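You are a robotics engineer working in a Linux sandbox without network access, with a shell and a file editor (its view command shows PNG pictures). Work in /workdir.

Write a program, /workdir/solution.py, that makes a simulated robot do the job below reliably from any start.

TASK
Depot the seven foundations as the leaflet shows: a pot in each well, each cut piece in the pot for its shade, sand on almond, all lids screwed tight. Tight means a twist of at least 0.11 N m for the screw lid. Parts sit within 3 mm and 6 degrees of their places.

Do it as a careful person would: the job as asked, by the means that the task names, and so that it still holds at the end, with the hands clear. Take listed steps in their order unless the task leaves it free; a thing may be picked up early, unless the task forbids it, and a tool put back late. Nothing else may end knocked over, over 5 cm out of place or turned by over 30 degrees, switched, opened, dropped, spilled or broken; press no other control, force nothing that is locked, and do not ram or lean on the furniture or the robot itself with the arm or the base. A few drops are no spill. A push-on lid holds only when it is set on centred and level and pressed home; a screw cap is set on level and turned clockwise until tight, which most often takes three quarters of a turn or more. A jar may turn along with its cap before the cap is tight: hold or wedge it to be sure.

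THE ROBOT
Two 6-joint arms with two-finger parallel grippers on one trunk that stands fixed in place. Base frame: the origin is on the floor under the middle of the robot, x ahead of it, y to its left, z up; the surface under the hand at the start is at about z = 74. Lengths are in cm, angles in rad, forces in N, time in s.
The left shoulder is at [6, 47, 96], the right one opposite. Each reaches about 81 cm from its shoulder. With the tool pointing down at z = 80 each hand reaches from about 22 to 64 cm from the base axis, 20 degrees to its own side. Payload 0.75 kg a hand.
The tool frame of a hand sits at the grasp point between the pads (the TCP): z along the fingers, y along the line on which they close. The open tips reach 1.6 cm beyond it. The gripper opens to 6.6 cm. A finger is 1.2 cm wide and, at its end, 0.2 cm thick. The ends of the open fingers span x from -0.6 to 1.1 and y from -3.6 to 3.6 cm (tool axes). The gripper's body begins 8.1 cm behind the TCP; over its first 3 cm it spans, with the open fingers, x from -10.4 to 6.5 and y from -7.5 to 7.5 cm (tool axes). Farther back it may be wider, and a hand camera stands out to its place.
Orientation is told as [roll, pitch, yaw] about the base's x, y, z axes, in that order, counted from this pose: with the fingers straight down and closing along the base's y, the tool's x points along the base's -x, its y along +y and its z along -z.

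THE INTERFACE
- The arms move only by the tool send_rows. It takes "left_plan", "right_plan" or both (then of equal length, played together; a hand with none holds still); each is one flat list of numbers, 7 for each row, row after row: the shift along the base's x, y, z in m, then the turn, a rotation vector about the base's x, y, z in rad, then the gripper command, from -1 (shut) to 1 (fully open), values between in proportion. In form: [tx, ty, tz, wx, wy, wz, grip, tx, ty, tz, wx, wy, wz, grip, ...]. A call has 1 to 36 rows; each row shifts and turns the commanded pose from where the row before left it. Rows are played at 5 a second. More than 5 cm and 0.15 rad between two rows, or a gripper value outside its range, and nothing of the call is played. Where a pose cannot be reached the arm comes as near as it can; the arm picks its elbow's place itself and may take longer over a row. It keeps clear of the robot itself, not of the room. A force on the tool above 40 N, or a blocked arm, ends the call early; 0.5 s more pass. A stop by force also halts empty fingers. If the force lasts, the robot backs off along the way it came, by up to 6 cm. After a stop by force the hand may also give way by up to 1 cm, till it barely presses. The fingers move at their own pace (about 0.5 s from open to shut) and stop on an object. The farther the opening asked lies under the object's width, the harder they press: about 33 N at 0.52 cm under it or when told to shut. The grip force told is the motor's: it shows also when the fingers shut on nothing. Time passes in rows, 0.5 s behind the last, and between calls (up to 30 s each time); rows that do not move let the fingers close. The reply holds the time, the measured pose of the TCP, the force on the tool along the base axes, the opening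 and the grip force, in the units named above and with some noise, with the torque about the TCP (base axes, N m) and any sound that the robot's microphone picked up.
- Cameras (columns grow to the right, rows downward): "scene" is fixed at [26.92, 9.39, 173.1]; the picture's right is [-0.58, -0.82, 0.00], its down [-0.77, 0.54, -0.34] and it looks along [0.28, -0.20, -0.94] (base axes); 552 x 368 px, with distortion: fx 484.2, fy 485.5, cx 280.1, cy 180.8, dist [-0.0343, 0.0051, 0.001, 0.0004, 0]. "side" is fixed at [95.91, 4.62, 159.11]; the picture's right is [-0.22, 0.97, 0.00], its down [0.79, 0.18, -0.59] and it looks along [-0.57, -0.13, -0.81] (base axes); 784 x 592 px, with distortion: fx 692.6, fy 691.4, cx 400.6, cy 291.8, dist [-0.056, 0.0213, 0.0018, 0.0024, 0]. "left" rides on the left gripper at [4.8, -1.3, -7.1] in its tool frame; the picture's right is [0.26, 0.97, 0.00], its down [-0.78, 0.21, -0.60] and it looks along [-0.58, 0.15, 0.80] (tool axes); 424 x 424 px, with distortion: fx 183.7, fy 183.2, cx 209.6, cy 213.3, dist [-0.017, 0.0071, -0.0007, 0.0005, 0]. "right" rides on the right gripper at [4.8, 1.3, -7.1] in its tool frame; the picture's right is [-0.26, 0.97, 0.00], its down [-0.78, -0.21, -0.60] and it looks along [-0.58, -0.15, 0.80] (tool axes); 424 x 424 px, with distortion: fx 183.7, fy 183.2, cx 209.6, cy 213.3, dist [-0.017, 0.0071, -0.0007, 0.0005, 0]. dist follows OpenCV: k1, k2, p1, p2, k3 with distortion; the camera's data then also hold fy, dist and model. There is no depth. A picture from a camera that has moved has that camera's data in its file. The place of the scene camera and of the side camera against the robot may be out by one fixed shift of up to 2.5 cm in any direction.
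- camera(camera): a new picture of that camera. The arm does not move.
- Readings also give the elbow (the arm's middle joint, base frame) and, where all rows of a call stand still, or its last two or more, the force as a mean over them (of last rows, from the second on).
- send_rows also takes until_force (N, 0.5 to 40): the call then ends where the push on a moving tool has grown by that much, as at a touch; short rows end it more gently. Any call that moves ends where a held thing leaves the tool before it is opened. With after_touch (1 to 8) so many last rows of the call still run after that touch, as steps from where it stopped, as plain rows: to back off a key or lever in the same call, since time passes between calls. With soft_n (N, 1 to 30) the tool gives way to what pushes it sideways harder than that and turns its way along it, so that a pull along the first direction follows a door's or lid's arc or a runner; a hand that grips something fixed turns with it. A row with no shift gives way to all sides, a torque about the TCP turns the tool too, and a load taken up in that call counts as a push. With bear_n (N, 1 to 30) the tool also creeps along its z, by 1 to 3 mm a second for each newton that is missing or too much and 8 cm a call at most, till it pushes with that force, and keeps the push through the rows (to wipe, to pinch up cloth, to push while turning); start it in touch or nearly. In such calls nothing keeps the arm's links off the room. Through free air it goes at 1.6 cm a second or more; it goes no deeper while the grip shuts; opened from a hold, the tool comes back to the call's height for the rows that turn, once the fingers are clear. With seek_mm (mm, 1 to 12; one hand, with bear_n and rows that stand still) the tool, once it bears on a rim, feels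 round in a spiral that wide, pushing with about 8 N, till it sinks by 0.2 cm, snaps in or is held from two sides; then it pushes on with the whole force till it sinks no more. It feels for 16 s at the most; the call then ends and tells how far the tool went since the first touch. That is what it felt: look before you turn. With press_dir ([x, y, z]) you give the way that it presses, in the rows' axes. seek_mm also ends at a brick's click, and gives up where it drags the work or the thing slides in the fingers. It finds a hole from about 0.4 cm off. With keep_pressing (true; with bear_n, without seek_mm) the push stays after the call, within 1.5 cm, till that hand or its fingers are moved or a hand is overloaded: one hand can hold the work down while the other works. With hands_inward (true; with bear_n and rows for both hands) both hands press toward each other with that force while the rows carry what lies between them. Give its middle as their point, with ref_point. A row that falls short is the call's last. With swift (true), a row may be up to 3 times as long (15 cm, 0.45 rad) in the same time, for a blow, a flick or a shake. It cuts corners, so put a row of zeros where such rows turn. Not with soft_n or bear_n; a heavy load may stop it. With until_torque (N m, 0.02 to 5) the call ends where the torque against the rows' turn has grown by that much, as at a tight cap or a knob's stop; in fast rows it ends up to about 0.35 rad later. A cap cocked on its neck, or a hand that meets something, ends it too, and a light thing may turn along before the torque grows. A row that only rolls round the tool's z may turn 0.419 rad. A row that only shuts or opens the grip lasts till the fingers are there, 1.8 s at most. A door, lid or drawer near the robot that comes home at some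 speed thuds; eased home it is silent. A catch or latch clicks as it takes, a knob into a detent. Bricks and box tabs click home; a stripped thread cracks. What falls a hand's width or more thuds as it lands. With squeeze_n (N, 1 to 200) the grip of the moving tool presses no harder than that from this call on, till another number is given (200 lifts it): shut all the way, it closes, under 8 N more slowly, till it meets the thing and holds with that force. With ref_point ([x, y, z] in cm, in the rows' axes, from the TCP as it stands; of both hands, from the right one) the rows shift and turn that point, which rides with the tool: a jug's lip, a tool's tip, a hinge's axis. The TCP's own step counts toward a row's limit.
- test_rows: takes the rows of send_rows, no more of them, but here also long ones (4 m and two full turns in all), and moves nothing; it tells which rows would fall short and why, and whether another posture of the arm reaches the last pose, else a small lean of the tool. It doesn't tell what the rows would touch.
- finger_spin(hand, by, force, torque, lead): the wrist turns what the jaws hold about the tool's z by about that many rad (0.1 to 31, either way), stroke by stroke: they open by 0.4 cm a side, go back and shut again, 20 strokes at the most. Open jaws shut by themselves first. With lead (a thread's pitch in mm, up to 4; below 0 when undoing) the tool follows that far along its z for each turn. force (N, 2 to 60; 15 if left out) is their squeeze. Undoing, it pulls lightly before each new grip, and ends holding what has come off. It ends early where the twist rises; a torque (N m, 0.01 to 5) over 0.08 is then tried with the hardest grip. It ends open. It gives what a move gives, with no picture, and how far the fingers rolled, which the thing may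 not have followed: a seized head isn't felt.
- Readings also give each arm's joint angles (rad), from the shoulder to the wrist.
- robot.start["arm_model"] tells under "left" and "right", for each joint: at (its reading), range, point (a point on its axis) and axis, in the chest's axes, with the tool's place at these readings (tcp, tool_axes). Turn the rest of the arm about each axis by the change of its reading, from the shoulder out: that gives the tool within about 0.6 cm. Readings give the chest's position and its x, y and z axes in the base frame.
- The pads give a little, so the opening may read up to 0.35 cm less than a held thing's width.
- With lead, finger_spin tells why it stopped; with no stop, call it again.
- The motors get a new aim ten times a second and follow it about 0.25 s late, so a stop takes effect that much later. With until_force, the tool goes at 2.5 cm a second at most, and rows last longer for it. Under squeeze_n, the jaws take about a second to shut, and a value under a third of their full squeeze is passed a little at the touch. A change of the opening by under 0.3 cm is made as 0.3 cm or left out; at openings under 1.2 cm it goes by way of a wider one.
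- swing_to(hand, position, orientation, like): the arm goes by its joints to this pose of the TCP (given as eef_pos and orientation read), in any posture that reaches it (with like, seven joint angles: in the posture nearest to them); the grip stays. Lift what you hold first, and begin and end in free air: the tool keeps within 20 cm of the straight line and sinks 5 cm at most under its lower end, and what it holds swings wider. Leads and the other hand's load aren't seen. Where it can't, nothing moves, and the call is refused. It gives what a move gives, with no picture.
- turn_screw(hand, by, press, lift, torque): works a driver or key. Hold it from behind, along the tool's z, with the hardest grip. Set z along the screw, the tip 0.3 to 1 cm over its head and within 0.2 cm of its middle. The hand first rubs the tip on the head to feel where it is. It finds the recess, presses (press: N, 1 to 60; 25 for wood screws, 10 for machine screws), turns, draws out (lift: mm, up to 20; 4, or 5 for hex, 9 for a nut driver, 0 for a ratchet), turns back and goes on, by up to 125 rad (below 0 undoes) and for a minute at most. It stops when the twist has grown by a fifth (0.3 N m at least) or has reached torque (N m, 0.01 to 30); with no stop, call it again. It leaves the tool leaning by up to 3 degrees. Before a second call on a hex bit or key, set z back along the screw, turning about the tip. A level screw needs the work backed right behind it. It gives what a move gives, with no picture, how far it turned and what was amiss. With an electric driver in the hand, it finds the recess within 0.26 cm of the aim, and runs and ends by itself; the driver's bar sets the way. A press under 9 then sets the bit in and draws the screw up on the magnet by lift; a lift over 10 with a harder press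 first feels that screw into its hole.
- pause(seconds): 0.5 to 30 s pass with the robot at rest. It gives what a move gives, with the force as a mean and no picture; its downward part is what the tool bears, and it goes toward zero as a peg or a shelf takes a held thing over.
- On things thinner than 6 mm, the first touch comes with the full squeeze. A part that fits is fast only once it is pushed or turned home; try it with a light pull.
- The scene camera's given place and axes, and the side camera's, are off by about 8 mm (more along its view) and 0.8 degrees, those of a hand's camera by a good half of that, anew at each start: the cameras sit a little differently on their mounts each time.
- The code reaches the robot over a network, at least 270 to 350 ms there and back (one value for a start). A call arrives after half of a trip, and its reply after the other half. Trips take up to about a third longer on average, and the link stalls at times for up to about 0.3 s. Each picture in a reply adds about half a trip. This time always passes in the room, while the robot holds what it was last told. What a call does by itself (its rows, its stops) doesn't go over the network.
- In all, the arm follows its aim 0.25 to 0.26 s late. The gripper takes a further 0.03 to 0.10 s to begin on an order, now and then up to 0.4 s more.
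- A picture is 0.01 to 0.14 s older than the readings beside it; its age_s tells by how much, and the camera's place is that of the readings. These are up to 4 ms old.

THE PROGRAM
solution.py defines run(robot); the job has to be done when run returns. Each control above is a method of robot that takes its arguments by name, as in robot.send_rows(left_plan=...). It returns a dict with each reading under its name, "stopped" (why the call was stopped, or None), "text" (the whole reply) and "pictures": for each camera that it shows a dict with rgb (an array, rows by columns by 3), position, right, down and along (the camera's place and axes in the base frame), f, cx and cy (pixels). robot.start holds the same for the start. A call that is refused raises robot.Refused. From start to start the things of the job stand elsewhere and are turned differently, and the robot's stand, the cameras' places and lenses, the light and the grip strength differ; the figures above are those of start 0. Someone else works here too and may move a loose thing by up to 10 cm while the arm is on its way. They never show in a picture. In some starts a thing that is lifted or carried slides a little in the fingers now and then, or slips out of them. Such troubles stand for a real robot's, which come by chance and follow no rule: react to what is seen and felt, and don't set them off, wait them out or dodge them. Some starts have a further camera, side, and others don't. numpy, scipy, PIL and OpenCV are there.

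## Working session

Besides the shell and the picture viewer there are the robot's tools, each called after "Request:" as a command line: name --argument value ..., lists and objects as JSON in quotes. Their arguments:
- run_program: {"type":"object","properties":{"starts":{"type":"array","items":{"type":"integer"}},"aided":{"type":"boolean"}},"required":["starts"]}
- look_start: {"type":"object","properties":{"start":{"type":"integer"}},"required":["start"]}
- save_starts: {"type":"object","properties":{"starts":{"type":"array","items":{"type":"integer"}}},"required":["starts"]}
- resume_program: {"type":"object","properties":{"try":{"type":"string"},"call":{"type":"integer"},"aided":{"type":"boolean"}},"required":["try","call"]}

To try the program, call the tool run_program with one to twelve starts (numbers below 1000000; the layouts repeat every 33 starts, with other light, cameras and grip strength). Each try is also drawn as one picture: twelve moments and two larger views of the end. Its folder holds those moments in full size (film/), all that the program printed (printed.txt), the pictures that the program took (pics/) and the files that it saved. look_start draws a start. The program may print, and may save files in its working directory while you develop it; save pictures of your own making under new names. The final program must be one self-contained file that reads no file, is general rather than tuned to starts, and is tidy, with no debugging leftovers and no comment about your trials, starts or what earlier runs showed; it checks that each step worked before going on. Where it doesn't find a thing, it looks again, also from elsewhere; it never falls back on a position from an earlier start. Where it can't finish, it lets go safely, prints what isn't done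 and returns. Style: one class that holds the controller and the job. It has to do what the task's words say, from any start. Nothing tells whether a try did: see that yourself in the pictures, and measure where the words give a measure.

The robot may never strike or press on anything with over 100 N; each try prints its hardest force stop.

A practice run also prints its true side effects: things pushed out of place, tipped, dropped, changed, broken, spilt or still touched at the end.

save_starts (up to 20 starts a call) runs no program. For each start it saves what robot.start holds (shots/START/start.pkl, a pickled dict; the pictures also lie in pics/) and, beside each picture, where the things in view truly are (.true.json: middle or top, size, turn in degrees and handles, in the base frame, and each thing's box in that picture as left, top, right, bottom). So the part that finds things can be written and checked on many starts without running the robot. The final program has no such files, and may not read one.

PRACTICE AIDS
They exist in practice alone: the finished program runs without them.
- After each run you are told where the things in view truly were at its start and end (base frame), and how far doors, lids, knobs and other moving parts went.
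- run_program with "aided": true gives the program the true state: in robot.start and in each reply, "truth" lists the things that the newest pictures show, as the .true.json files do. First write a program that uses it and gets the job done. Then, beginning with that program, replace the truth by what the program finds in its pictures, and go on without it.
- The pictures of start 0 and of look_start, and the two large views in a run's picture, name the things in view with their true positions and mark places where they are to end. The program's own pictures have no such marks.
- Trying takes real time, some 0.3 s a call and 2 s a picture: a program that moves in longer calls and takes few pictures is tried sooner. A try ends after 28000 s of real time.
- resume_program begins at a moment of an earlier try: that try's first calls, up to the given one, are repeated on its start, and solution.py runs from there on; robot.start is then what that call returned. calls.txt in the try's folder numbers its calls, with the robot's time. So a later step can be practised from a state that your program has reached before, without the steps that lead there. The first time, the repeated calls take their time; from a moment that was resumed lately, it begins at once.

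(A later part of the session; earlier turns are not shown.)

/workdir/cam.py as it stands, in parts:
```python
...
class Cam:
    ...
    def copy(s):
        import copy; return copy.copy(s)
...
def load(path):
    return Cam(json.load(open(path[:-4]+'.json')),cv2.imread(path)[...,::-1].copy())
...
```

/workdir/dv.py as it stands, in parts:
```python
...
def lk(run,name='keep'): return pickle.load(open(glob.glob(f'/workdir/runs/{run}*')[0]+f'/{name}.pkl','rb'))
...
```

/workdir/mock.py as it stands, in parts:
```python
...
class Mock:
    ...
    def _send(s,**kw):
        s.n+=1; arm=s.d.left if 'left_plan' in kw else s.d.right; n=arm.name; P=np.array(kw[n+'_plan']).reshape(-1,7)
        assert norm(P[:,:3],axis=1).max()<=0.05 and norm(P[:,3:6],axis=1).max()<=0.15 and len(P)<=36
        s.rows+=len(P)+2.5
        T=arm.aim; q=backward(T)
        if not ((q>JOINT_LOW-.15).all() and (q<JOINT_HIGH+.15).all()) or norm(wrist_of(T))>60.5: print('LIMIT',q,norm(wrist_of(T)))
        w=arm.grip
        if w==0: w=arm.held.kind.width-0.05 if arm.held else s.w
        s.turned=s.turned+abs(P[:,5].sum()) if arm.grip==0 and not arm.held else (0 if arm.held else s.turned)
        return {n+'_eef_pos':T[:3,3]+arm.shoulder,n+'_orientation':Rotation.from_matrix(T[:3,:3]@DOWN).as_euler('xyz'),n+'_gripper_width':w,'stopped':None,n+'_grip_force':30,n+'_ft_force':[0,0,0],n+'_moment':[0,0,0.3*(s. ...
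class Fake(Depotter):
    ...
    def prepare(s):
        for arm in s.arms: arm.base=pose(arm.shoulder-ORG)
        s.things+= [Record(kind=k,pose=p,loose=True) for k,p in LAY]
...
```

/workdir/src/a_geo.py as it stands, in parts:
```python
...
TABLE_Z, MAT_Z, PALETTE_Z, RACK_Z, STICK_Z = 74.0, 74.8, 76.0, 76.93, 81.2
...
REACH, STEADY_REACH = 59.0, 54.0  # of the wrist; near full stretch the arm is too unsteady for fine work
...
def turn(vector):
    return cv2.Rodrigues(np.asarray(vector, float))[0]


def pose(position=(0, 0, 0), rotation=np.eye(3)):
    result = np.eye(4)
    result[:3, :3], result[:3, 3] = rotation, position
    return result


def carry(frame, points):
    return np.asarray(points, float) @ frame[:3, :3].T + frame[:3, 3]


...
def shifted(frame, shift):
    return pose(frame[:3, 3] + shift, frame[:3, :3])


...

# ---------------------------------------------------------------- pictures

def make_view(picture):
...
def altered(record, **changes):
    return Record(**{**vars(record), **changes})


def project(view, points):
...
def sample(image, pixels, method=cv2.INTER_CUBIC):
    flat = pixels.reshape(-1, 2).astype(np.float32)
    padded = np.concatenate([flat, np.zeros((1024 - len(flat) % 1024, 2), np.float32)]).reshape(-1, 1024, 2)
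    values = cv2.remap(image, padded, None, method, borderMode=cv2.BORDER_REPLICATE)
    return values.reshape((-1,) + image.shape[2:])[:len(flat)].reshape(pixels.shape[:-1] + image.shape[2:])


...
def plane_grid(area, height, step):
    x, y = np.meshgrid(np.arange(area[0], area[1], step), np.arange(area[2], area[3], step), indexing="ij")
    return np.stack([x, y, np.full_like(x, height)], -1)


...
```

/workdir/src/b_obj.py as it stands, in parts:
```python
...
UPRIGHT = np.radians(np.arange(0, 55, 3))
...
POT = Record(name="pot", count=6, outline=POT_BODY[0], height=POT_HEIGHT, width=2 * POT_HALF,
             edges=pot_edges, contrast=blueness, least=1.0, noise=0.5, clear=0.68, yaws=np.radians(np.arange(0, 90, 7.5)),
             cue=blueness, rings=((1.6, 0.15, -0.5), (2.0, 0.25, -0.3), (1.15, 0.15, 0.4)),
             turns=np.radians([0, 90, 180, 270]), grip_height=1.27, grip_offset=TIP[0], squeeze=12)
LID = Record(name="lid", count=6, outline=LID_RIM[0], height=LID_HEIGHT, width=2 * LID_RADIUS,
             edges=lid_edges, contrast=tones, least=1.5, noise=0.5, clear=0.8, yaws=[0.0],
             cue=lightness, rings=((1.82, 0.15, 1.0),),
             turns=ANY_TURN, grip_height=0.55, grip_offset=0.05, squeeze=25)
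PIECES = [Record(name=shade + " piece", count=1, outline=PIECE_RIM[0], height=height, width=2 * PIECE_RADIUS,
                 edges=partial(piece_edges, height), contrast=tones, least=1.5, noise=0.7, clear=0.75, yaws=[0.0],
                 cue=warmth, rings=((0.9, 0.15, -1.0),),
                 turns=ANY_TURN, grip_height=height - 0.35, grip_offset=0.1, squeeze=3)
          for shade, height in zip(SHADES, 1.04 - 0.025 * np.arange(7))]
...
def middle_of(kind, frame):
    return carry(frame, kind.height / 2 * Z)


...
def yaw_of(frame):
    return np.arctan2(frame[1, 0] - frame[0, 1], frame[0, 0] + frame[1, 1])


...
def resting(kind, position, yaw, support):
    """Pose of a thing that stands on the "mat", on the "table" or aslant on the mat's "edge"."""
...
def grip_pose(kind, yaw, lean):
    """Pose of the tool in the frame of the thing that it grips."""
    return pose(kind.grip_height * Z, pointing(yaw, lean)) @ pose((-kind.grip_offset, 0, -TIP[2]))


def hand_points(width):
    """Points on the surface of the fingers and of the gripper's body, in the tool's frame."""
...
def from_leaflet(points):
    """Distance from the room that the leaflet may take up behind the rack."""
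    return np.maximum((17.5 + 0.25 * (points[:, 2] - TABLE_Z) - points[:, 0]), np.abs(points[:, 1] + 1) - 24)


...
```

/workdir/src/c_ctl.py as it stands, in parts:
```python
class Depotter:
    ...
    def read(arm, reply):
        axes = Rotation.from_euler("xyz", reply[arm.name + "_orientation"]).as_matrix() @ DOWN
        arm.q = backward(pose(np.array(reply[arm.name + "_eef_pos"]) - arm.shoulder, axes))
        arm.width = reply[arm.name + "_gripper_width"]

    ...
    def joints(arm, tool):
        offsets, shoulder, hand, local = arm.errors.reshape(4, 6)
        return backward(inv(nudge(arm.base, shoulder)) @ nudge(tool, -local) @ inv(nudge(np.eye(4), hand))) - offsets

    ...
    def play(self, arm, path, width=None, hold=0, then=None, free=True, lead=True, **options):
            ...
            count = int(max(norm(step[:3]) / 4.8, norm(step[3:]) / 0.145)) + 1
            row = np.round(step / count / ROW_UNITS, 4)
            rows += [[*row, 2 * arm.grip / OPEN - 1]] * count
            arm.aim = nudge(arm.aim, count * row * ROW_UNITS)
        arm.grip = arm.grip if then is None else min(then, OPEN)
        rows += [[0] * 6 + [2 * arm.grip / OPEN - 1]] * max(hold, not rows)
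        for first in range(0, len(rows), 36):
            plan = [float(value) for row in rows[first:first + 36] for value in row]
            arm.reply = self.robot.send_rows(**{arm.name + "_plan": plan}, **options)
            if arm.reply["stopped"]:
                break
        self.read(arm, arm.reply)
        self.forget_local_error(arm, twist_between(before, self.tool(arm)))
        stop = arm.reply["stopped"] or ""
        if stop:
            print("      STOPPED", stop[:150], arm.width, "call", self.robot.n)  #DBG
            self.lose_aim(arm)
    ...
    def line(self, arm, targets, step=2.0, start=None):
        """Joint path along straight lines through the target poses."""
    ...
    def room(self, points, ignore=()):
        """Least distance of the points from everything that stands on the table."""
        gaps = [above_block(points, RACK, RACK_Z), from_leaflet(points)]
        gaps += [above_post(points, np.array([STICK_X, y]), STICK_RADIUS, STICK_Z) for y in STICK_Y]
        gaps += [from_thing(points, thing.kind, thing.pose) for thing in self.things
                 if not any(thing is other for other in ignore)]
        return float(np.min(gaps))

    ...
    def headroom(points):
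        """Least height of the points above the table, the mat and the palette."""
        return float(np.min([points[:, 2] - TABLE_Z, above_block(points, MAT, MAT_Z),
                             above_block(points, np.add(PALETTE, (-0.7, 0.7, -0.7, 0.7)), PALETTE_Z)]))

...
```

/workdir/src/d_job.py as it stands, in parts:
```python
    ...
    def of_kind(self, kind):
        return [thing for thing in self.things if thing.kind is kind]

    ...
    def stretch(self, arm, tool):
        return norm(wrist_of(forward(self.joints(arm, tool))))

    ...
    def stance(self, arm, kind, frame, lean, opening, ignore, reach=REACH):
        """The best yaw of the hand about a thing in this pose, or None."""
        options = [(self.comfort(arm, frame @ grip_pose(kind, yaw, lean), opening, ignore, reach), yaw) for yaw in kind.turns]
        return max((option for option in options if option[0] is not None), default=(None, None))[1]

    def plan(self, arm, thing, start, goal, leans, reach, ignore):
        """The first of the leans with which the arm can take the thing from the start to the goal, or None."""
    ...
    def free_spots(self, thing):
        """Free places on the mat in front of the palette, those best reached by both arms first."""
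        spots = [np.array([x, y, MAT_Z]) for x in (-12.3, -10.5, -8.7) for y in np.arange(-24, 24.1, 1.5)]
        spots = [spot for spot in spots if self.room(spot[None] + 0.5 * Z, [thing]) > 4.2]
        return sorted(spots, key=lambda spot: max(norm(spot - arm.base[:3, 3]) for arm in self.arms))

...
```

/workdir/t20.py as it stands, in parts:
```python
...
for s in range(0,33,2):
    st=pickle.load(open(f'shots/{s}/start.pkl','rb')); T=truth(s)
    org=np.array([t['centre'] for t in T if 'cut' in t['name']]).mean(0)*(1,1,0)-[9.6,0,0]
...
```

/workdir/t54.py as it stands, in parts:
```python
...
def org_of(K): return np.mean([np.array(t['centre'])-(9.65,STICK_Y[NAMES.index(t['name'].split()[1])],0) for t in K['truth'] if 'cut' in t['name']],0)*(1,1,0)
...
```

```bash
cd /workdir && cat > t80.py <<'E'
import re,glob,numpy as np
for d in sorted(glob.glob('runs/02[069]*')):
    kind=None; out=[]
    for l in open(d+'/out.txt'):
        if l.startswith('pick'): kind=l.split()[1]; call=l.split()[-1]
        m=re.match(r'\s+hold ([\d.-]+) \[(.*?)\]',l)
        if m:
            t=np.array(m.group(2).split(),float)
            if np.linalg.norm(t[:2])>0.17 or abs(t[2])>0.25 or np.linalg.norm(t[3:])>0.1: out.append(f'{kind}@{call}:{m.group(1)}{np.round(t,2).tolist()}')
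    print(d[5:],len(out),*out[:4])
E
python t80.py | cut -c1-260; python - <<'E'
import pickle
T=pickle.load(open('/workdir/all_truth.pkl','rb')); print(type(T),len(T)); k=list(T)[0]; print(k,T[k] if not isinstance(T,list) else '')
E
```

```text
020_start34 0
020_start40 0
020_start51 1 pot@155:1.39[-0.18, 0.04, 0.24, 0.0, -0.01, -0.01]
020_start55 0
020_start62 0
020_start76 0
020_start87 0
020_start94 1 pot@142:1.52[0.05, 0.02, -0.11, 0.05, -0.1, -0.05]
026_start101 0
026_start102 0
026_start103 1 pot@100:1.41[0.15, -0.01, 0.44, -0.0, 0.01, 0.01]
026_start104 3 toffee@278:1.45[-0.23, -0.02, 0.06, -0.0, 0.0, 0.0] toffee@278:1.38[-0.22, -0.01, 0.05, -0.0, 0.0, 0.0] toffee@278:1.55[-0.22, -0.01, 0.04, -0.0, 0.0, 0.0]
026_start105 0
026_start107 3 cocoa@161:1.66[-0.17, 0.01, 0.07, 0.0, 0.0, -0.0] cocoa@161:1.67[-0.17, 0.01, 0.07, 0.0, 0.0, -0.0] cocoa@161:1.7[-0.17, 0.01, 0.07, 0.0, 0.0, -0.0]
026_start108 5 pot@138:1.51[-0.19, -0.02, -0.01, 0.0, -0.01, -0.0] toffee@252:1.31[-0.29, 0.01, 0.02, -0.0, 0.01, 0.0] toffee@252:1.28[-0.3, 0.01, 0.02, -0.0, 0.01, 0.0] toffee@252:1.34[-0.29, 0.03, 0.02, -0.0, 0.01, 0.0]
026_start110 1 lid@718:0.88[-0.14, 0.02, -0.26, 0.01, 0.02, 0.0]
026_start111 0
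026_start112 2 amber@211:1.47[-0.28, 0.03, 0.06, -0.0, 0.01, 0.0] amber@211:1.39[-0.28, 0.04, 0.0, -0.0, 0.01, 0.0]
026_start113 4 chestnut@191:1.65[-0.17, 0.01, 0.09, 0.0, 0.01, -0.0] chestnut@191:1.62[-0.17, 0.02, 0.08, -0.0, 0.01, 0.0] lid@383:0.54[-0.29, 0.02, -0.25, 0.01, 0.06, -0.0] lid@383:0.56[-0.3, 0.02, -0.23, 0.01, 0.06, -0.0]
026_start114 1 pot@53:0.65[-0.33, 0.07, -0.3, 0.0, -0.03, 0.0]
029_start104 0
029_start108 0
029_start110 1 lid@874:0.88[0.19, 0.05, 0.0, -0.0, 0.0, 0.0]
029_start113 0
<class 'dict'> 33
0 (array([ 48. , -10.5,   0. ]), [{'name': 'cut almond piece', 'centre': [57.6, -20.5, 81.5], 'size': [1.8, 1.8, 0.9], 'yaw': -90.0, 'tilt': 0, 'foot_top_z': [81.0, 82.0]}, {'name': 'cut amber piece', 'centre': [57.6, -5.5, 81.5], 'size': [1.8, 1.8, 1.0], 'yaw': -90.0, 'tilt': 0, 'foot_top_z': [81.0, 82.0]}, {'name': 'cut chestnut piece', 'centre': [57.6, -0.5, 81.5], 'size': [1.8, 1.8, 1.0], 'yaw': -90.0, 'tilt': 0, 'foot_top_z': [81.0, 82.1]}, {'name': 'cut cocoa piece', 'centre': [57.6, 4.5, 81.6], 'size': [1.8, 1.8, 1.0], 'yaw': -90.0, 'tilt': 0, 'foot_top_z': [81.0, 82.1]}, {'name': 'cut honey piece', 'centre': [57.6, -15.5, 81.5], 'size': [1.8, 1.8, 0.9], 'yaw': -90.0, 'tilt': 0, 'foot_top_z': [81.0, 82.0]}, {'name': 'cut sand piece', 'centre': [57.6, -25.5, 81.5], 'size': [1.8, 1.8, 0.9], 'yaw': -90.0, 'tilt': 0, 'foot_top_z': [81.0, 81.9]}, {'name': 'cut toffee piece', 'centre': [57.6, -10.5, 81.5], 'size': [1.8, 1.8, 1.0], 'yaw': -90.0, 'tilt': 0, 'foot_top_z': [81.0, 82.0]}, {'name': 'screw lid', 'centre': [36.5, -35.5, 75.3], 'size': [3.7, 3.7, 1.1], 'yaw': -96.0, 'tilt': 0, 'foot_top_z': [74.8, 75.9]}, {'name': 'screw lid', 'centre': [43.2, -34.8, 75.3], 'size': [3.7, 3.7, 1.1], 'yaw': -90.0, 'tilt': 0, 'foot_top_z': [74.8, 75.9]}, {'name': 'screw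 lid', 'centre': [50.0, -34.8, 75.3], 'size': [3.7, 3.7, 1.1], 'yaw': -90.0, 'tilt': 0, 'foot_top_z': [74.8, 75.9]}, {'name': 'square pot', 'centre': [31.7, -2.0, 75.7], 'size': [3.6, 3.6, 2.4], 'yaw': -167.0, 'tilt': 17, 'foot_top_z': [73.9, 77.5]}, {'name': 'square pot', 'centre': [35.1, -8.8, 76.0], 'size': [3.6, 3.6, 2.4], 'yaw': -148.0, 'tilt': 0, 'foot_top_z': [74.8, 77.2]}, {'name': 'square pot', 'centre': [42.5, 12.4, 76.0], 'size': [3.6, 3.6, 2.4], 'yaw': 16.0, 'tilt': 0, 'foot_top_z': [74.8, 77.2]}, {'name': 'square pot', 'centre': [50.1, 22.6, 75.2], 'size': [3.6, 3.6, 2.4], 'yaw': 67.0, 'tilt': 0, 'foot_top_z': [74.0, 76.4]}, {'name': 'square pot', 'centre': [51.0, 13.2, 76.0], 'size': [3.6, 3.6, 2.4], 'yaw': 163.0, 'tilt': 0, 'foot_top_z': [74.8, 77.2]}, {'name': 'square pot', 'centre': [62.9, 23.1, 75.2], 'size': [3.6, 3.6, 2.4], 'yaw': -46.0, 'tilt': 0, 'foot_top_z': [74.0, 76.4]}])
```

```bash
cd /workdir && grep -n "LOST.*held" runs/02[069]*/out.txt | cut -c1-150 | head -20; grep -c "LOST" runs/02[69]*/out.txt | tr '\n' ' '; python - <<'E'
import pickle,numpy as np
T=pickle.load(open('/workdir/all_truth.pkl','rb'))
for s,(org,L) in T.items():
    P=[t for t in L if 'pot' in t['name']]; D=[t for t in L if 'lid' in t['name']]
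    print(s,org[:2],len(P),len(D),'far',[ (t['name'][-3:],*np.round(np.array(t['centre'][:2])-org[:2]).astype(int).tolist(),t['tilt']) for t in P+D if t['centre'][0]-org[0]>11])
E
```

```text
runs/020_start51/out.txt:91:LOST piece held [ 9.29 -0.3  83.14] call 242
runs/020_start76/out.txt:21:LOST pot held [ -0.59 -15.03  81.46] call 42
runs/026_start110/out.txt:36:LOST pot held [-13.9   10.68  79.26] call 80
runs/026_start111/out.txt:112:LOST toffee piece held [ 9.53 -0.05 85.15] call 272
runs/026_start114/out.txt:41:LOST pot held [-10.14  19.35  79.76] call 94
runs/026_start101/out.txt:4 runs/026_start102/out.txt:2 runs/026_start103/out.txt:4 runs/026_start104/out.txt:4 runs/026_start105/out.txt:0 runs/026_start107/out.txt:3 runs/026_start108/out.txt:7 runs/026_start110/out.txt:5 runs/026_start111/out.txt:7 runs/026_start112/out.txt:5 runs/026_start113/out.txt:2 runs/026_start114/out.txt:5 runs/029_start104/out.txt:7 runs/029_start108/out.txt:1 runs/029_start110/out.txt:9 runs/029_start113/out.txt:1 0 [ 48.  -10.5] 6 3 far [('pot', 15, 34, 0)]
1 [48.  -5.5] 6 3 far [('pot', 16, 33, 0), ('lid', 12, -28, 19)]
2 [48.  -5.5] 6 3 far [('pot', 13, 36, 0), ('lid', 11, -22, 0)]
3 [48.  -5.5] 6 3 far [('pot', 11, 33, 0), ('pot', 14, 26, 15)]
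4 [48.  -5.5] 6 3 far []
5 [ 48.  -10.5] 6 3 far [('pot', 17, 32, 0)]
6 [48.  -5.5] 6 3 far [('pot', 11, 28, 0)]
7 [48.  -5.5] 6 3 far []
8 [48.  -5.5] 6 3 far [('pot', 19, 30, 0), ('lid', 17, -30, 0)]
9 [48.  -5.5] 6 3 far [('pot', 19, 25, 0)]
10 [48.  -5.5] 6 3 far [('pot', 12, 30, 15)]
11 [48.  -5.5] 6 3 far []
12 [ 48.  -10.5] 6 3 far [('pot', 12, 34, 0)]
13 [48.  -5.5] 6 3 far []
14 [48.  -5.5] 6 3 far [('pot', 14, 35, 0)]
15 [ 48.  -10.5] 6 3 far [('pot', 16, 32, 0)]
16 [ 48.  -10.5] 6 3 far [('lid', 21, -32, 0)]
17 [48.  -5.5] 6 3 far []
18 [48.  -5.5] 6 3 far [('pot', 17, 32, 0)]
19 [48.  -5.5] 6 3 far [('pot', 24, 31, 0)]
20 [48.  -5.5] 6 3 far [('pot', 17, 33, 0)]
21 [ 48.  -15.5] 6 3 far [('pot', 16, 31, 0)]
22 [ 53.  -15.5] 6 3 far [('pot', 14, 26, 17), ('lid', 13, -32, 0)]
23 [48.  -5.5] 6 3 far [('lid', 12, -28, 17)]
24 [48.  -5.5] 6 3 far [('pot', 12, 22, 0)]
25 [ 48.  -10.5] 6 3 far [('pot', 15, 33, 0)]
26 [48.  -5.5] 6 3 far []
27 [48.  -5.5] 6 3 far [('pot', 17, 31, 0)]
28 [ 48.  -10.5] 6 3 far [('pot', 14, 28, 21)]
29 [43.  -5.5] 6 3 far [('pot', 17, 36, 0)]
30 [48.  -5.5] 6 3 far [('pot', 18, 32, 0)]
31 [48.  -5.5] 6 3 far []
32 [ 48.  -15.5] 6 3 far [('lid', 18, -25, 0)]
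```

```bash
cd /workdir && cat > t81.py <<'E'
from t54 import *
for run,call,nm in (('020_start51',242,'piece'),('020_start76',42,'pot'),('026_start110',80,'pot'),('026_start111',272,'toffee'),('026_start114',94,'pot')):
    K=lk(run); L=lk(run,'log'); org=org_of(K); print('##',run)
    for i in range(call-3,call):
        n,kw,r=L[i]
        if n=='send_rows':
            a='left' if 'left_plan' in kw else 'right'; print(' ',i+1,len(kw[a+'_plan'])//7,r['time_s'],np.array(r[a+'_eef_pos']),r[a+'_gripper_width'],r['stopped'])
        else: print(' ',i+1,n)
    prev=[r['truth'] for n,kw,r in L[:call] if r.get('truth')][-1]
    nxt=[r['truth'] for n,kw,r in L[call:call+14] if r.get('truth')]
    seen=set()
    for T in nxt:
        for t in T:
            if nm in t['name'] and not any(t['name']==p['name'] and norm(np.subtract(t['centre'],p['centre']))<0.15 for p in K['truth']+prev):
                key=(t['name'],tuple(np.round(np.array(t['centre'])-org,1)),t['tilt'])
                if key not in seen: seen.add(key); print('   ->',key[0],np.array(key[1]),key[2])
E
python t81.py; sed -n 84,100p runs/020_start51/out.txt | cut -c1-150; sed -n 106,122p runs/026_start111/out.txt | cut -c1-150
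```

```text
## 020_start51
  240 3 488.9 [57.3  -6.08 82.77] 3.24 None
  241 3 490.5 [57.37 -6.02 82.85] 3.24 None
  242 2 491.7 [57.34 -6.04 82.78] 2.16 None
   -> cut honey piece [ 9.6 -5.  83.3] 0
## 020_start76
  40 4 93.0 [35.4  -3.64 79.17] 3.57 None
  41 camera
  42 22 98.4 [ 47.49 -20.36  81.23] 1.54 stopped in row 17 (right hand): the held thing left the tool; the commanded pose is now the measured one
## 026_start110
  78 4 165.5 [30.29 17.58 78.62] 3.59 None
  79 camera
  80 14 168.7 [33.96  4.79 78.91] 1.79 stopped in row 7 (left hand): the held thing left the tool; the commanded pose is now the measured one
## 026_start111
  270 3 520.8 [ 57.43 -10.42  82.88] 3.1 None
  271 2 523.1 [ 57.39 -10.41  82.74] 2.03 None
  272 4 525.0 [ 57.47 -10.4   84.97] 0.0 stopped in row 3 (right hand): the held thing left the tool; the commanded pose is now the measured one
## 026_start114
  92 6 189.2 [37.83  8.66 77.47] 4.98 None
  93 2 191.5 [37.81  8.66 77.4 ] 3.57 None
  94 4 193.8 [37.89  8.76 79.5 ] 2.07 stopped in row 4 (right hand): the held thing left the tool; the commanded pose is now the measured one
   piece chestnut 0.65 [ 0.13 -0.08] pot [-0.04  0.01]
pick piece left 33 [ 9.6  5.  81. ] call 229
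   sight 0.69 [0.01 0.01 0.  ] 74
LOST piece  [ 9.07  5.35 85.64] call 231
pick piece right 24 [ 9.6  0.  81. ] call 235
   sight 1.02 [0.05 0.01 0.05] 21
   grip 2.16 0.2 [0.04 0.02 0.13]
LOST piece held [ 9.29 -0.3  83.14] call 242
pick piece right 18 [ 9.6 -5.  81. ] call 250
   sight 1.39 [0.07 0.06 0.08] 19
   grip 1.91 0.1 [-0.01 -0.04 -0.14]
   hold 1.04 [-0.03  0.   -0.09  0.   -0.    0.  ] 50 [-0.09 -0.    0.06]
   hold 1.08 [-0.03 -0.   -0.08  0.   -0.   -0.  ] 21 [-0.02  0.01  0.01]
   at [-0.03  0.01 -0.38] call 261
   piece honey 0.55 [0.05 0.02] pot [-0.02 -0.04]
pick piece right 9 [  9.6 -10.   81. ] call 264
   sight 1.49 [0.1  0.05 0.06] 21
   let go [ 0.02 -0.02  0.01 -0.   -0.    0.  ] 2.52 0.1
   piece amber piece 0.7 [-0.1  -0.06] pot [0.08 0.07]
pick toffee piece right 15 [ 9.6  0.  81.1] call 261
   sight 1.59 [ 0.11  0.03 -0.07] 114
   grip 2.03 4.3 [0.08 0.02 0.42]
      STOPPED stopped in row 3 (right hand): the held thing left the tool; the commanded pose is now the measured one 0.0 call 272
LOST toffee piece held [ 9.53 -0.05 85.15] call 272
search toffee piece right
found toffee piece [ 9.6  0.  81.1] 0 1 1
pick toffee piece right 15 [ 9.6  0.  81.1] call 280
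   sight 1.58 [ 0.13  0.06 -0.05] 111
      SHORT [-0.03  0.    0.01 -0.01] [ 0.  0. -1. -1.  1.  1.] call 284
   grip 1.71 3.5 [ 0.07  0.02 -0.05]
   hold 1.52 [-0.12 -0.02  0.02  0.   -0.   -0.  ] 92 [-0.1  -0.01  0.01]
   under 0.61 43 [0.01 0.01]
   hold 1.63 [-0.13 -0.03  0.03  0.    0.   -0.  ] 25 [-0.04  0.01  0.05]
   under 0.65 31 [-0.01  0.01]
```

```bash
cd /workdir && cat > t82.py <<'E'
from mock import *
T=pickle.load(open('all_truth.pkl','rb'))
def world(s):
    import mock
    org,L=T[s]; org=org+(0.0,0,0); lay=[]
    for t in L:
        k=POT if 'pot' in t['name'] else LID if 'lid' in t['name'] else None
        if not k: continue
        p=np.array(t['centre'])-org; sup='edge' if t['tilt']>3 else 'mat' if t['foot_top_z'][0]>74.5 else 'table'
        f=resting(k,p,np.radians(t['yaw']),sup); f=shifted(f,(p-middle_of(k,f))*(1,1,0)); lay.append((k,f))
    mock.ORG,mock.LAY=org,lay; r=Mock(); r.rows=r.pics=0; d=Fake(r); r.d=d; d.prepare(); return d
if __name__=='__main__':
  for s in (map(int,sys.argv[1:]) if sys.argv[1:] else T):
    d=world(s); out=[]
    for t in d.of_kind(POT):
        ps=[d.plan(a,t,t.pose,pose((-10,8,MAT_Z),turn(np.pi/4*Z)),UPRIGHT,REACH,()) for a in d.arms]
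        leans=[round(np.degrees(p.lean)) for p in ps if p]
        if not leans or min(leans)>30: out.append((t.pose[:2,3].round(0).tolist(),round(np.degrees(yaw_of(t.pose)))%90,leans))
    if out: print(s,out)
E
time python t82.py
```

```text
3 [([14.0, 26.0], 24, [33])]
9 [([-17.0, 21.0], 54, []), ([-15.0, 33.0], 51, []), ([-1.0, 27.0], 69, []), ([4.0, 38.0], 12, []), ([19.0, 25.0], 40, [])]
19 [([24.0, 31.0], 55, [36])]
22 [([-17.0, 18.0], 34, []), ([-15.0, -4.0], 69, []), ([-7.0, 36.0], 5, []), ([7.0, 23.0], 42, []), ([14.0, 26.0], 88, [])]
25 [([-17.0, 6.0], 24, []), ([-11.0, 32.0], 0, []), ([-6.0, 23.0], 42, []), ([7.0, 36.0], 19, []), ([15.0, 33.0], 5, [])]
real	0m16.796s
user	0m16.855s
sys	0m0.080s
```

```bash
cd /workdir && cat > t83.py <<'E'
from t82 import *
for s in T:
    d=world(s); out=[]
    for t in d.of_kind(POT):
        leans=[round(np.degrees(l)) for a in d.arms for l in UPRIGHT if d.stance(a,POT,t.pose,l,POT.width+1.4,[t]) is not None]
        if not leans or min(leans)>26:
            out.append((t.pose[:2,3].round(0).tolist(),round(np.degrees(yaw_of(t.pose)))%90,sorted(leans)))
            if not leans:
                a=d.left
                for l in (15,24,33,42):
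                    for y in POT.turns:
                        tool=t.pose@grip_pose(POT,y,np.radians(l)); h=carry(tool,hand_points(5.0))
                        if d.stretch(a,tool)<60: print('   ',l,round(np.degrees(y+yaw_of(t.pose)))%360,d.joints(a,tool),round(d.stretch(a,tool),1),'room',round(d.room(h,[t]),2),'leaf',from_leaflet(h).min().round(2),'head',round(d.headroom(h),2))
    if out: print(s,out)
E
time python t83.py
```

```text
3 [([14.0, 26.0], 24, [33, 36, 39, 42, 45, 48, 51, 54])]
9 [([19.0, 25.0], 40, [36, 39, 42, 45, 48, 51, 54])]
19 [([24.0, 31.0], 55, [36, 39, 42, 45, 48, 51, 54])]
22 [([7.0, 23.0], 42, [27, 30, 33, 36, 39, 42, 45]), ([14.0, 26.0], 88, [])]
real	0m25.153s
user	0m25.250s
sys	0m0.078s
```

```bash
cd /workdir && cat > t84.py <<'E'
from t82 import *
import io
d=world(22); t=[t for t in d.of_kind(POT) if t.pose[0,3]>12][0]; a=d.left; print(t.pose)
for l in range(48,76,3):
    for y in POT.turns:
        tool=t.pose@grip_pose(POT,y,np.radians(l)); h=carry(tool,hand_points(5.0))
        if d.stretch(a,tool)<60.4: print('   ',l,round(np.degrees(y+yaw_of(t.pose)))%360,d.joints(a,tool),round(d.stretch(a,tool),1),'room',round(d.room(h,[t]),2),'leaf',from_leaflet(h).min().round(2),'head',round(d.headroom(h),2), 'flat head',d.headroom(carry(pose((-10,0,MAT_Z))@grip_pose(POT,0,np.radians(l)),hand_points(5))).round(2))
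KINDS = {k.name: k for k in (POT, LID, *PIECES)}
class _U(pickle.Unpickler):
    def persistent_load(s, n): return KINDS[n]
def state(run,label):
    d=Fake.__new__(Fake); vars(d).update(_U(io.BytesIO(lk(run)['ckpt'][label][1])).load()); return d
d=state('029_start108','pots'); t=[t for t in d.of_kind(POT) if t.loose][0]; a=d.left; print(t.pose, a.errors[:12])
for l in UPRIGHT[10:]:
    print(round(np.degrees(l)),d.stance(a,POT,t.pose,l,5.0,[t]),d.stance(a,POT,d.wells[0].pose,l,4.4,[t]),[d.stance(a,POT,pose(s,turn(np.pi/4*Z)),l,4.4,[t]) is not None for s in d.free_spots(t)[:24:3]])
for y in POT.turns:
    tool=d.wells[0].pose@grip_pose(POT,y,np.radians(39)); h=carry(tool,hand_points(4.4)); print(d.joints(a,tool),d.room(h,[t]),d.headroom(h))
E
python t84.py; grep -n "checkpoint pots" -B12 runs/029_start108/out.txt | cut -c1-120
```

```text
[[-0.03  0.97  0.26 13.79]
 [-1.   -0.03  0.   25.9 ]
 [ 0.01 -0.26  0.97 74.48]
 [ 0.    0.    0.    1.  ]]
58-   grip 3.57 9.5 [-0.07 -0.03 -0.02]
59-   hold 0.95 [-0.06 -0.07  0.02 -0.02  0.02  0.02] 8 [-0.    0.01 -0.01]
60-   inserted [ 0.03 -0.05  0.06 -0.   -0.    0.  ]
61-   let go [-0.01 -0.01 -0.11  0.   -0.    0.  ] 4.27 0.1
62-   neck 0.61 54 [ 0.07 -0.01]
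63-pick pot left 9 [ 3.9 38.  74.1] call 162
64-   sight 1.28 [ 0.02 -0.12 -0.06] 2
65-   grip 3.58 9.3 [ 0.03  0.05 -0.09]
66-   hold 1.09 [ 0.14  0.07 -0.02  0.   -0.01  0.  ] 5 [ 0.  0. -0.]
67-   inserted [ 0.06  0.05 -0.08 -0.    0.    0.  ]
68-   let go [ 0.02  0.   -0.   -0.   -0.    0.  ] 4.27 0.0
69-   neck 0.64 57 [ 0.03 -0.  ]
70:== checkpoint pots 181Traceback (most recent call last):
  File "/workdir/t84.py", line 7, in <module>
    if d.stretch(a,tool)<60.4: print('   ',l,round(np.degrees(y+yaw_of(t.pose)))%360,d.joints(a,tool),round(d.stretch(a,tool),1),'room',round(d.room(h,[t]),2),'leaf',from_leaflet(h).min().round(2),'head',round(d.headroom(h),2), 'flat head',d.headroom(carry(pose((-10,0,MAT_Z))@grip_pose(POT,0,np.radians(l)),hand_points(5))).round(2))
                                                                                                                                                                                                                                                ^^^^^^^^^^^^^^^^^^^^^^^^^^^^^^^^^^^^^^^^^^^^^^^^^^^^^^^^^^^^^^^^^^^^^^^^^^^^^^^^^^^^^^^^^^
AttributeError: 'float' object has no attribute 'round'
```

```bash
cd /workdir && sed -i "s/'flat head',d.headroom(\(.*\))).round(2))/'flat head',round(d.headroom(\1)),2))/" t84.py && python t84.py 2>&1 | cut -c1-200
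```

```text
[[-0.03  0.97  0.26 13.79]
 [-1.   -0.03  0.   25.9 ]
 [ 0.01 -0.26  0.97 74.48]
 [ 0.    0.    0.    1.  ]]
    54 358 [-0.65  1.28  0.5   0.5   0.84 -0.86] 59.9 room 1.16 leaf 3.61 head 0.99 flat head 0.88
    57 358 [-0.65  1.23  0.62  0.6   0.74 -0.96] 59.2 room 0.97 leaf 3.63 head 0.96 flat head 0.87
    60 358 [-0.66  1.2   0.71  0.72  0.68 -1.08] 58.6 room 0.8 leaf 3.65 head 0.93 flat head 0.85
    63 358 [-0.67  1.18  0.78  0.85  0.63 -1.21] 58.0 room 0.66 leaf 3.67 head 0.91 flat head 0.84
    66 358 [-0.68  1.17  0.83  0.99  0.59 -1.35] 57.5 room 0.57 leaf 3.7 head 0.88 flat head 0.38
    69 358 [-0.69  1.17  0.88  1.14  0.57 -1.49] 57.1 room 0.41 leaf 3.72 head 0.48 flat head -0.21
    72 358 [-0.69  1.17  0.91  1.29  0.56 -1.64] 56.7 room 0.13 leaf 3.74 head -0.13 flat head -0.8
    75 358 [-0.7   1.17  0.94  1.43  0.57 -1.79] 56.4 room -0.16 leaf 3.77 head -0.53 flat head -1.38
[[ 0.72 -0.69 -0.   19.27]
 [ 0.69  0.72 -0.   25.16]
 [ 0.    0.    1.   73.95]
 [ 0.    0.    0.    1.  ]] [ 0.03 -0.01  0.   -0.06  0.02 -0.05  0.25  1.78  0.25  0.    0.    0.  ]
30 None 0.0 [True, True, True, True, True, True, True, True]
33 None 0.0 [True, True, True, True, True, True, True, True]
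36 None 0.0 [True, True, True, True, True, True, True, True]
39 None 0.0 [True, False, True, True, True, True, True, True]
42 None 0.0 [True, False, True, True, True, True, True, True]
45 None 4.71238898038469 [True, False, True, True, True, True, True, True]
48 None 4.71238898038469 [True, False, True, True, True, True, True, True]
51 None 4.71238898038469 [True, False, True, True, True, True, True, True]
54 None 4.71238898038469 [True, True, True, True, True, True, True, True]
[-0.94  0.75  1.57  1.08  0.62 -1.67] 1.2467190406157738 0.16792621229608073
[-0.9   1.42  0.2   0.53  2.03 -2.3 ] 1.1695340932765672 0.16792621229608073
[-0.61  1.42  0.2  -0.35  2.06  2.49] 0.2610158754288566 0.16792621229608073
[-0.54  0.78  1.51 -0.89  0.7   1.8 ] 4.146437773688927 0.16792621229608073
```

```bash
cd /workdir && python - <<'E'
from t82 import *
S=pickle.load(open('shots/0/start.pkl','rb')); m=S['arm_model']['left']; print(m['at'],m['range']); d=world(0); print(d.left.q)
import io
KINDS = {k.name: k for k in (POT, LID, *PIECES)}
class _U(pickle.Unpickler):
    def persistent_load(s, n): return KINDS[n]
d=Fake.__new__(Fake); vars(d).update(_U(io.BytesIO(lk('029_start108')['ckpt']['pots'][1])).load()); t=[t for t in d.of_kind(POT) if t.loose][0]; a=d.left
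for l in (36,42,48,54,60):
    for y in POT.turns[3:]:
        tool=t.pose@grip_pose(POT,y,np.radians(l)); h=carry(tool,hand_points(5.0)); print(l,d.joints(a,tool),round(d.stretch(a,tool),1),round(d.room(h,[t]),2),round(d.headroom(h),2))
E
```

```text
[0.9519, 0.49777, 0.0, 1.10584, 0.00035, 1.55509, 0.94702] [[-3.05433, 3.05433], [-1.81514, 1.22173], [0.0, 0.0], [0.03491, 3.10669], [-3.05433, 3.05433], [-1.8326, 2.19911], [-3.05433, 3.05433]]
[-0.95  0.5   1.11  0.    1.55 -0.95]
36 [-0.37  1.03  1.01 -0.42  0.57  0.84] 55.7 0.06 0.94
42 [-0.35  1.    1.12 -0.69  0.44  1.11] 54.2 0.18 0.9
48 [-0.34  0.99  1.21 -1.08  0.37  1.51] 52.9 0.21 0.86
54 [-0.32  0.99  1.28 -1.52  0.38  1.95] 51.9 0.25 0.83
60 [-0.31  1.01  1.33 -1.86  0.45  2.3 ] 51.1 0.28 0.29
```

```bash
cd /workdir && cat > t85.py <<'E'
from t82 import *
ims=[]
for s in (9,32,8,19,16,22):
    S=pickle.load(open(f'shots/{s}/start.pkl','rb')); org=T[s][0]
    nm='side' if 'side' in S['pictures'] else 'scene'
    v=make_view(S['pictures'][nm]); v=altered(v,pose=shifted(v.pose,-org))
    g=plane_grid((0,45,-40,40),74.0,0.16); im=np.clip(sample(v.rgb,project(v,g)),0,255).astype(np.uint8)[...,::-1].copy()
    for y in (-25,23): cv2.line(im,(int((y+40)/.16),int(17.5/.16)),(int((y+40)/.16),280),(0,0,255),1)
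    cv2.line(im,(int(15/.16),int(17.5/.16)),(int(63/.16),int(17.5/.16)),(0,0,255),1); cv2.putText(im,f'{s} {nm}',(5,15),0,.5,(0,255,0))
    ims.append(im)
cv2.imwrite('v/a.png',np.vstack([np.hstack(ims[i:i+2]) for i in (0,2,4)]))
E
python t85.py
```

```text
(no output)
```

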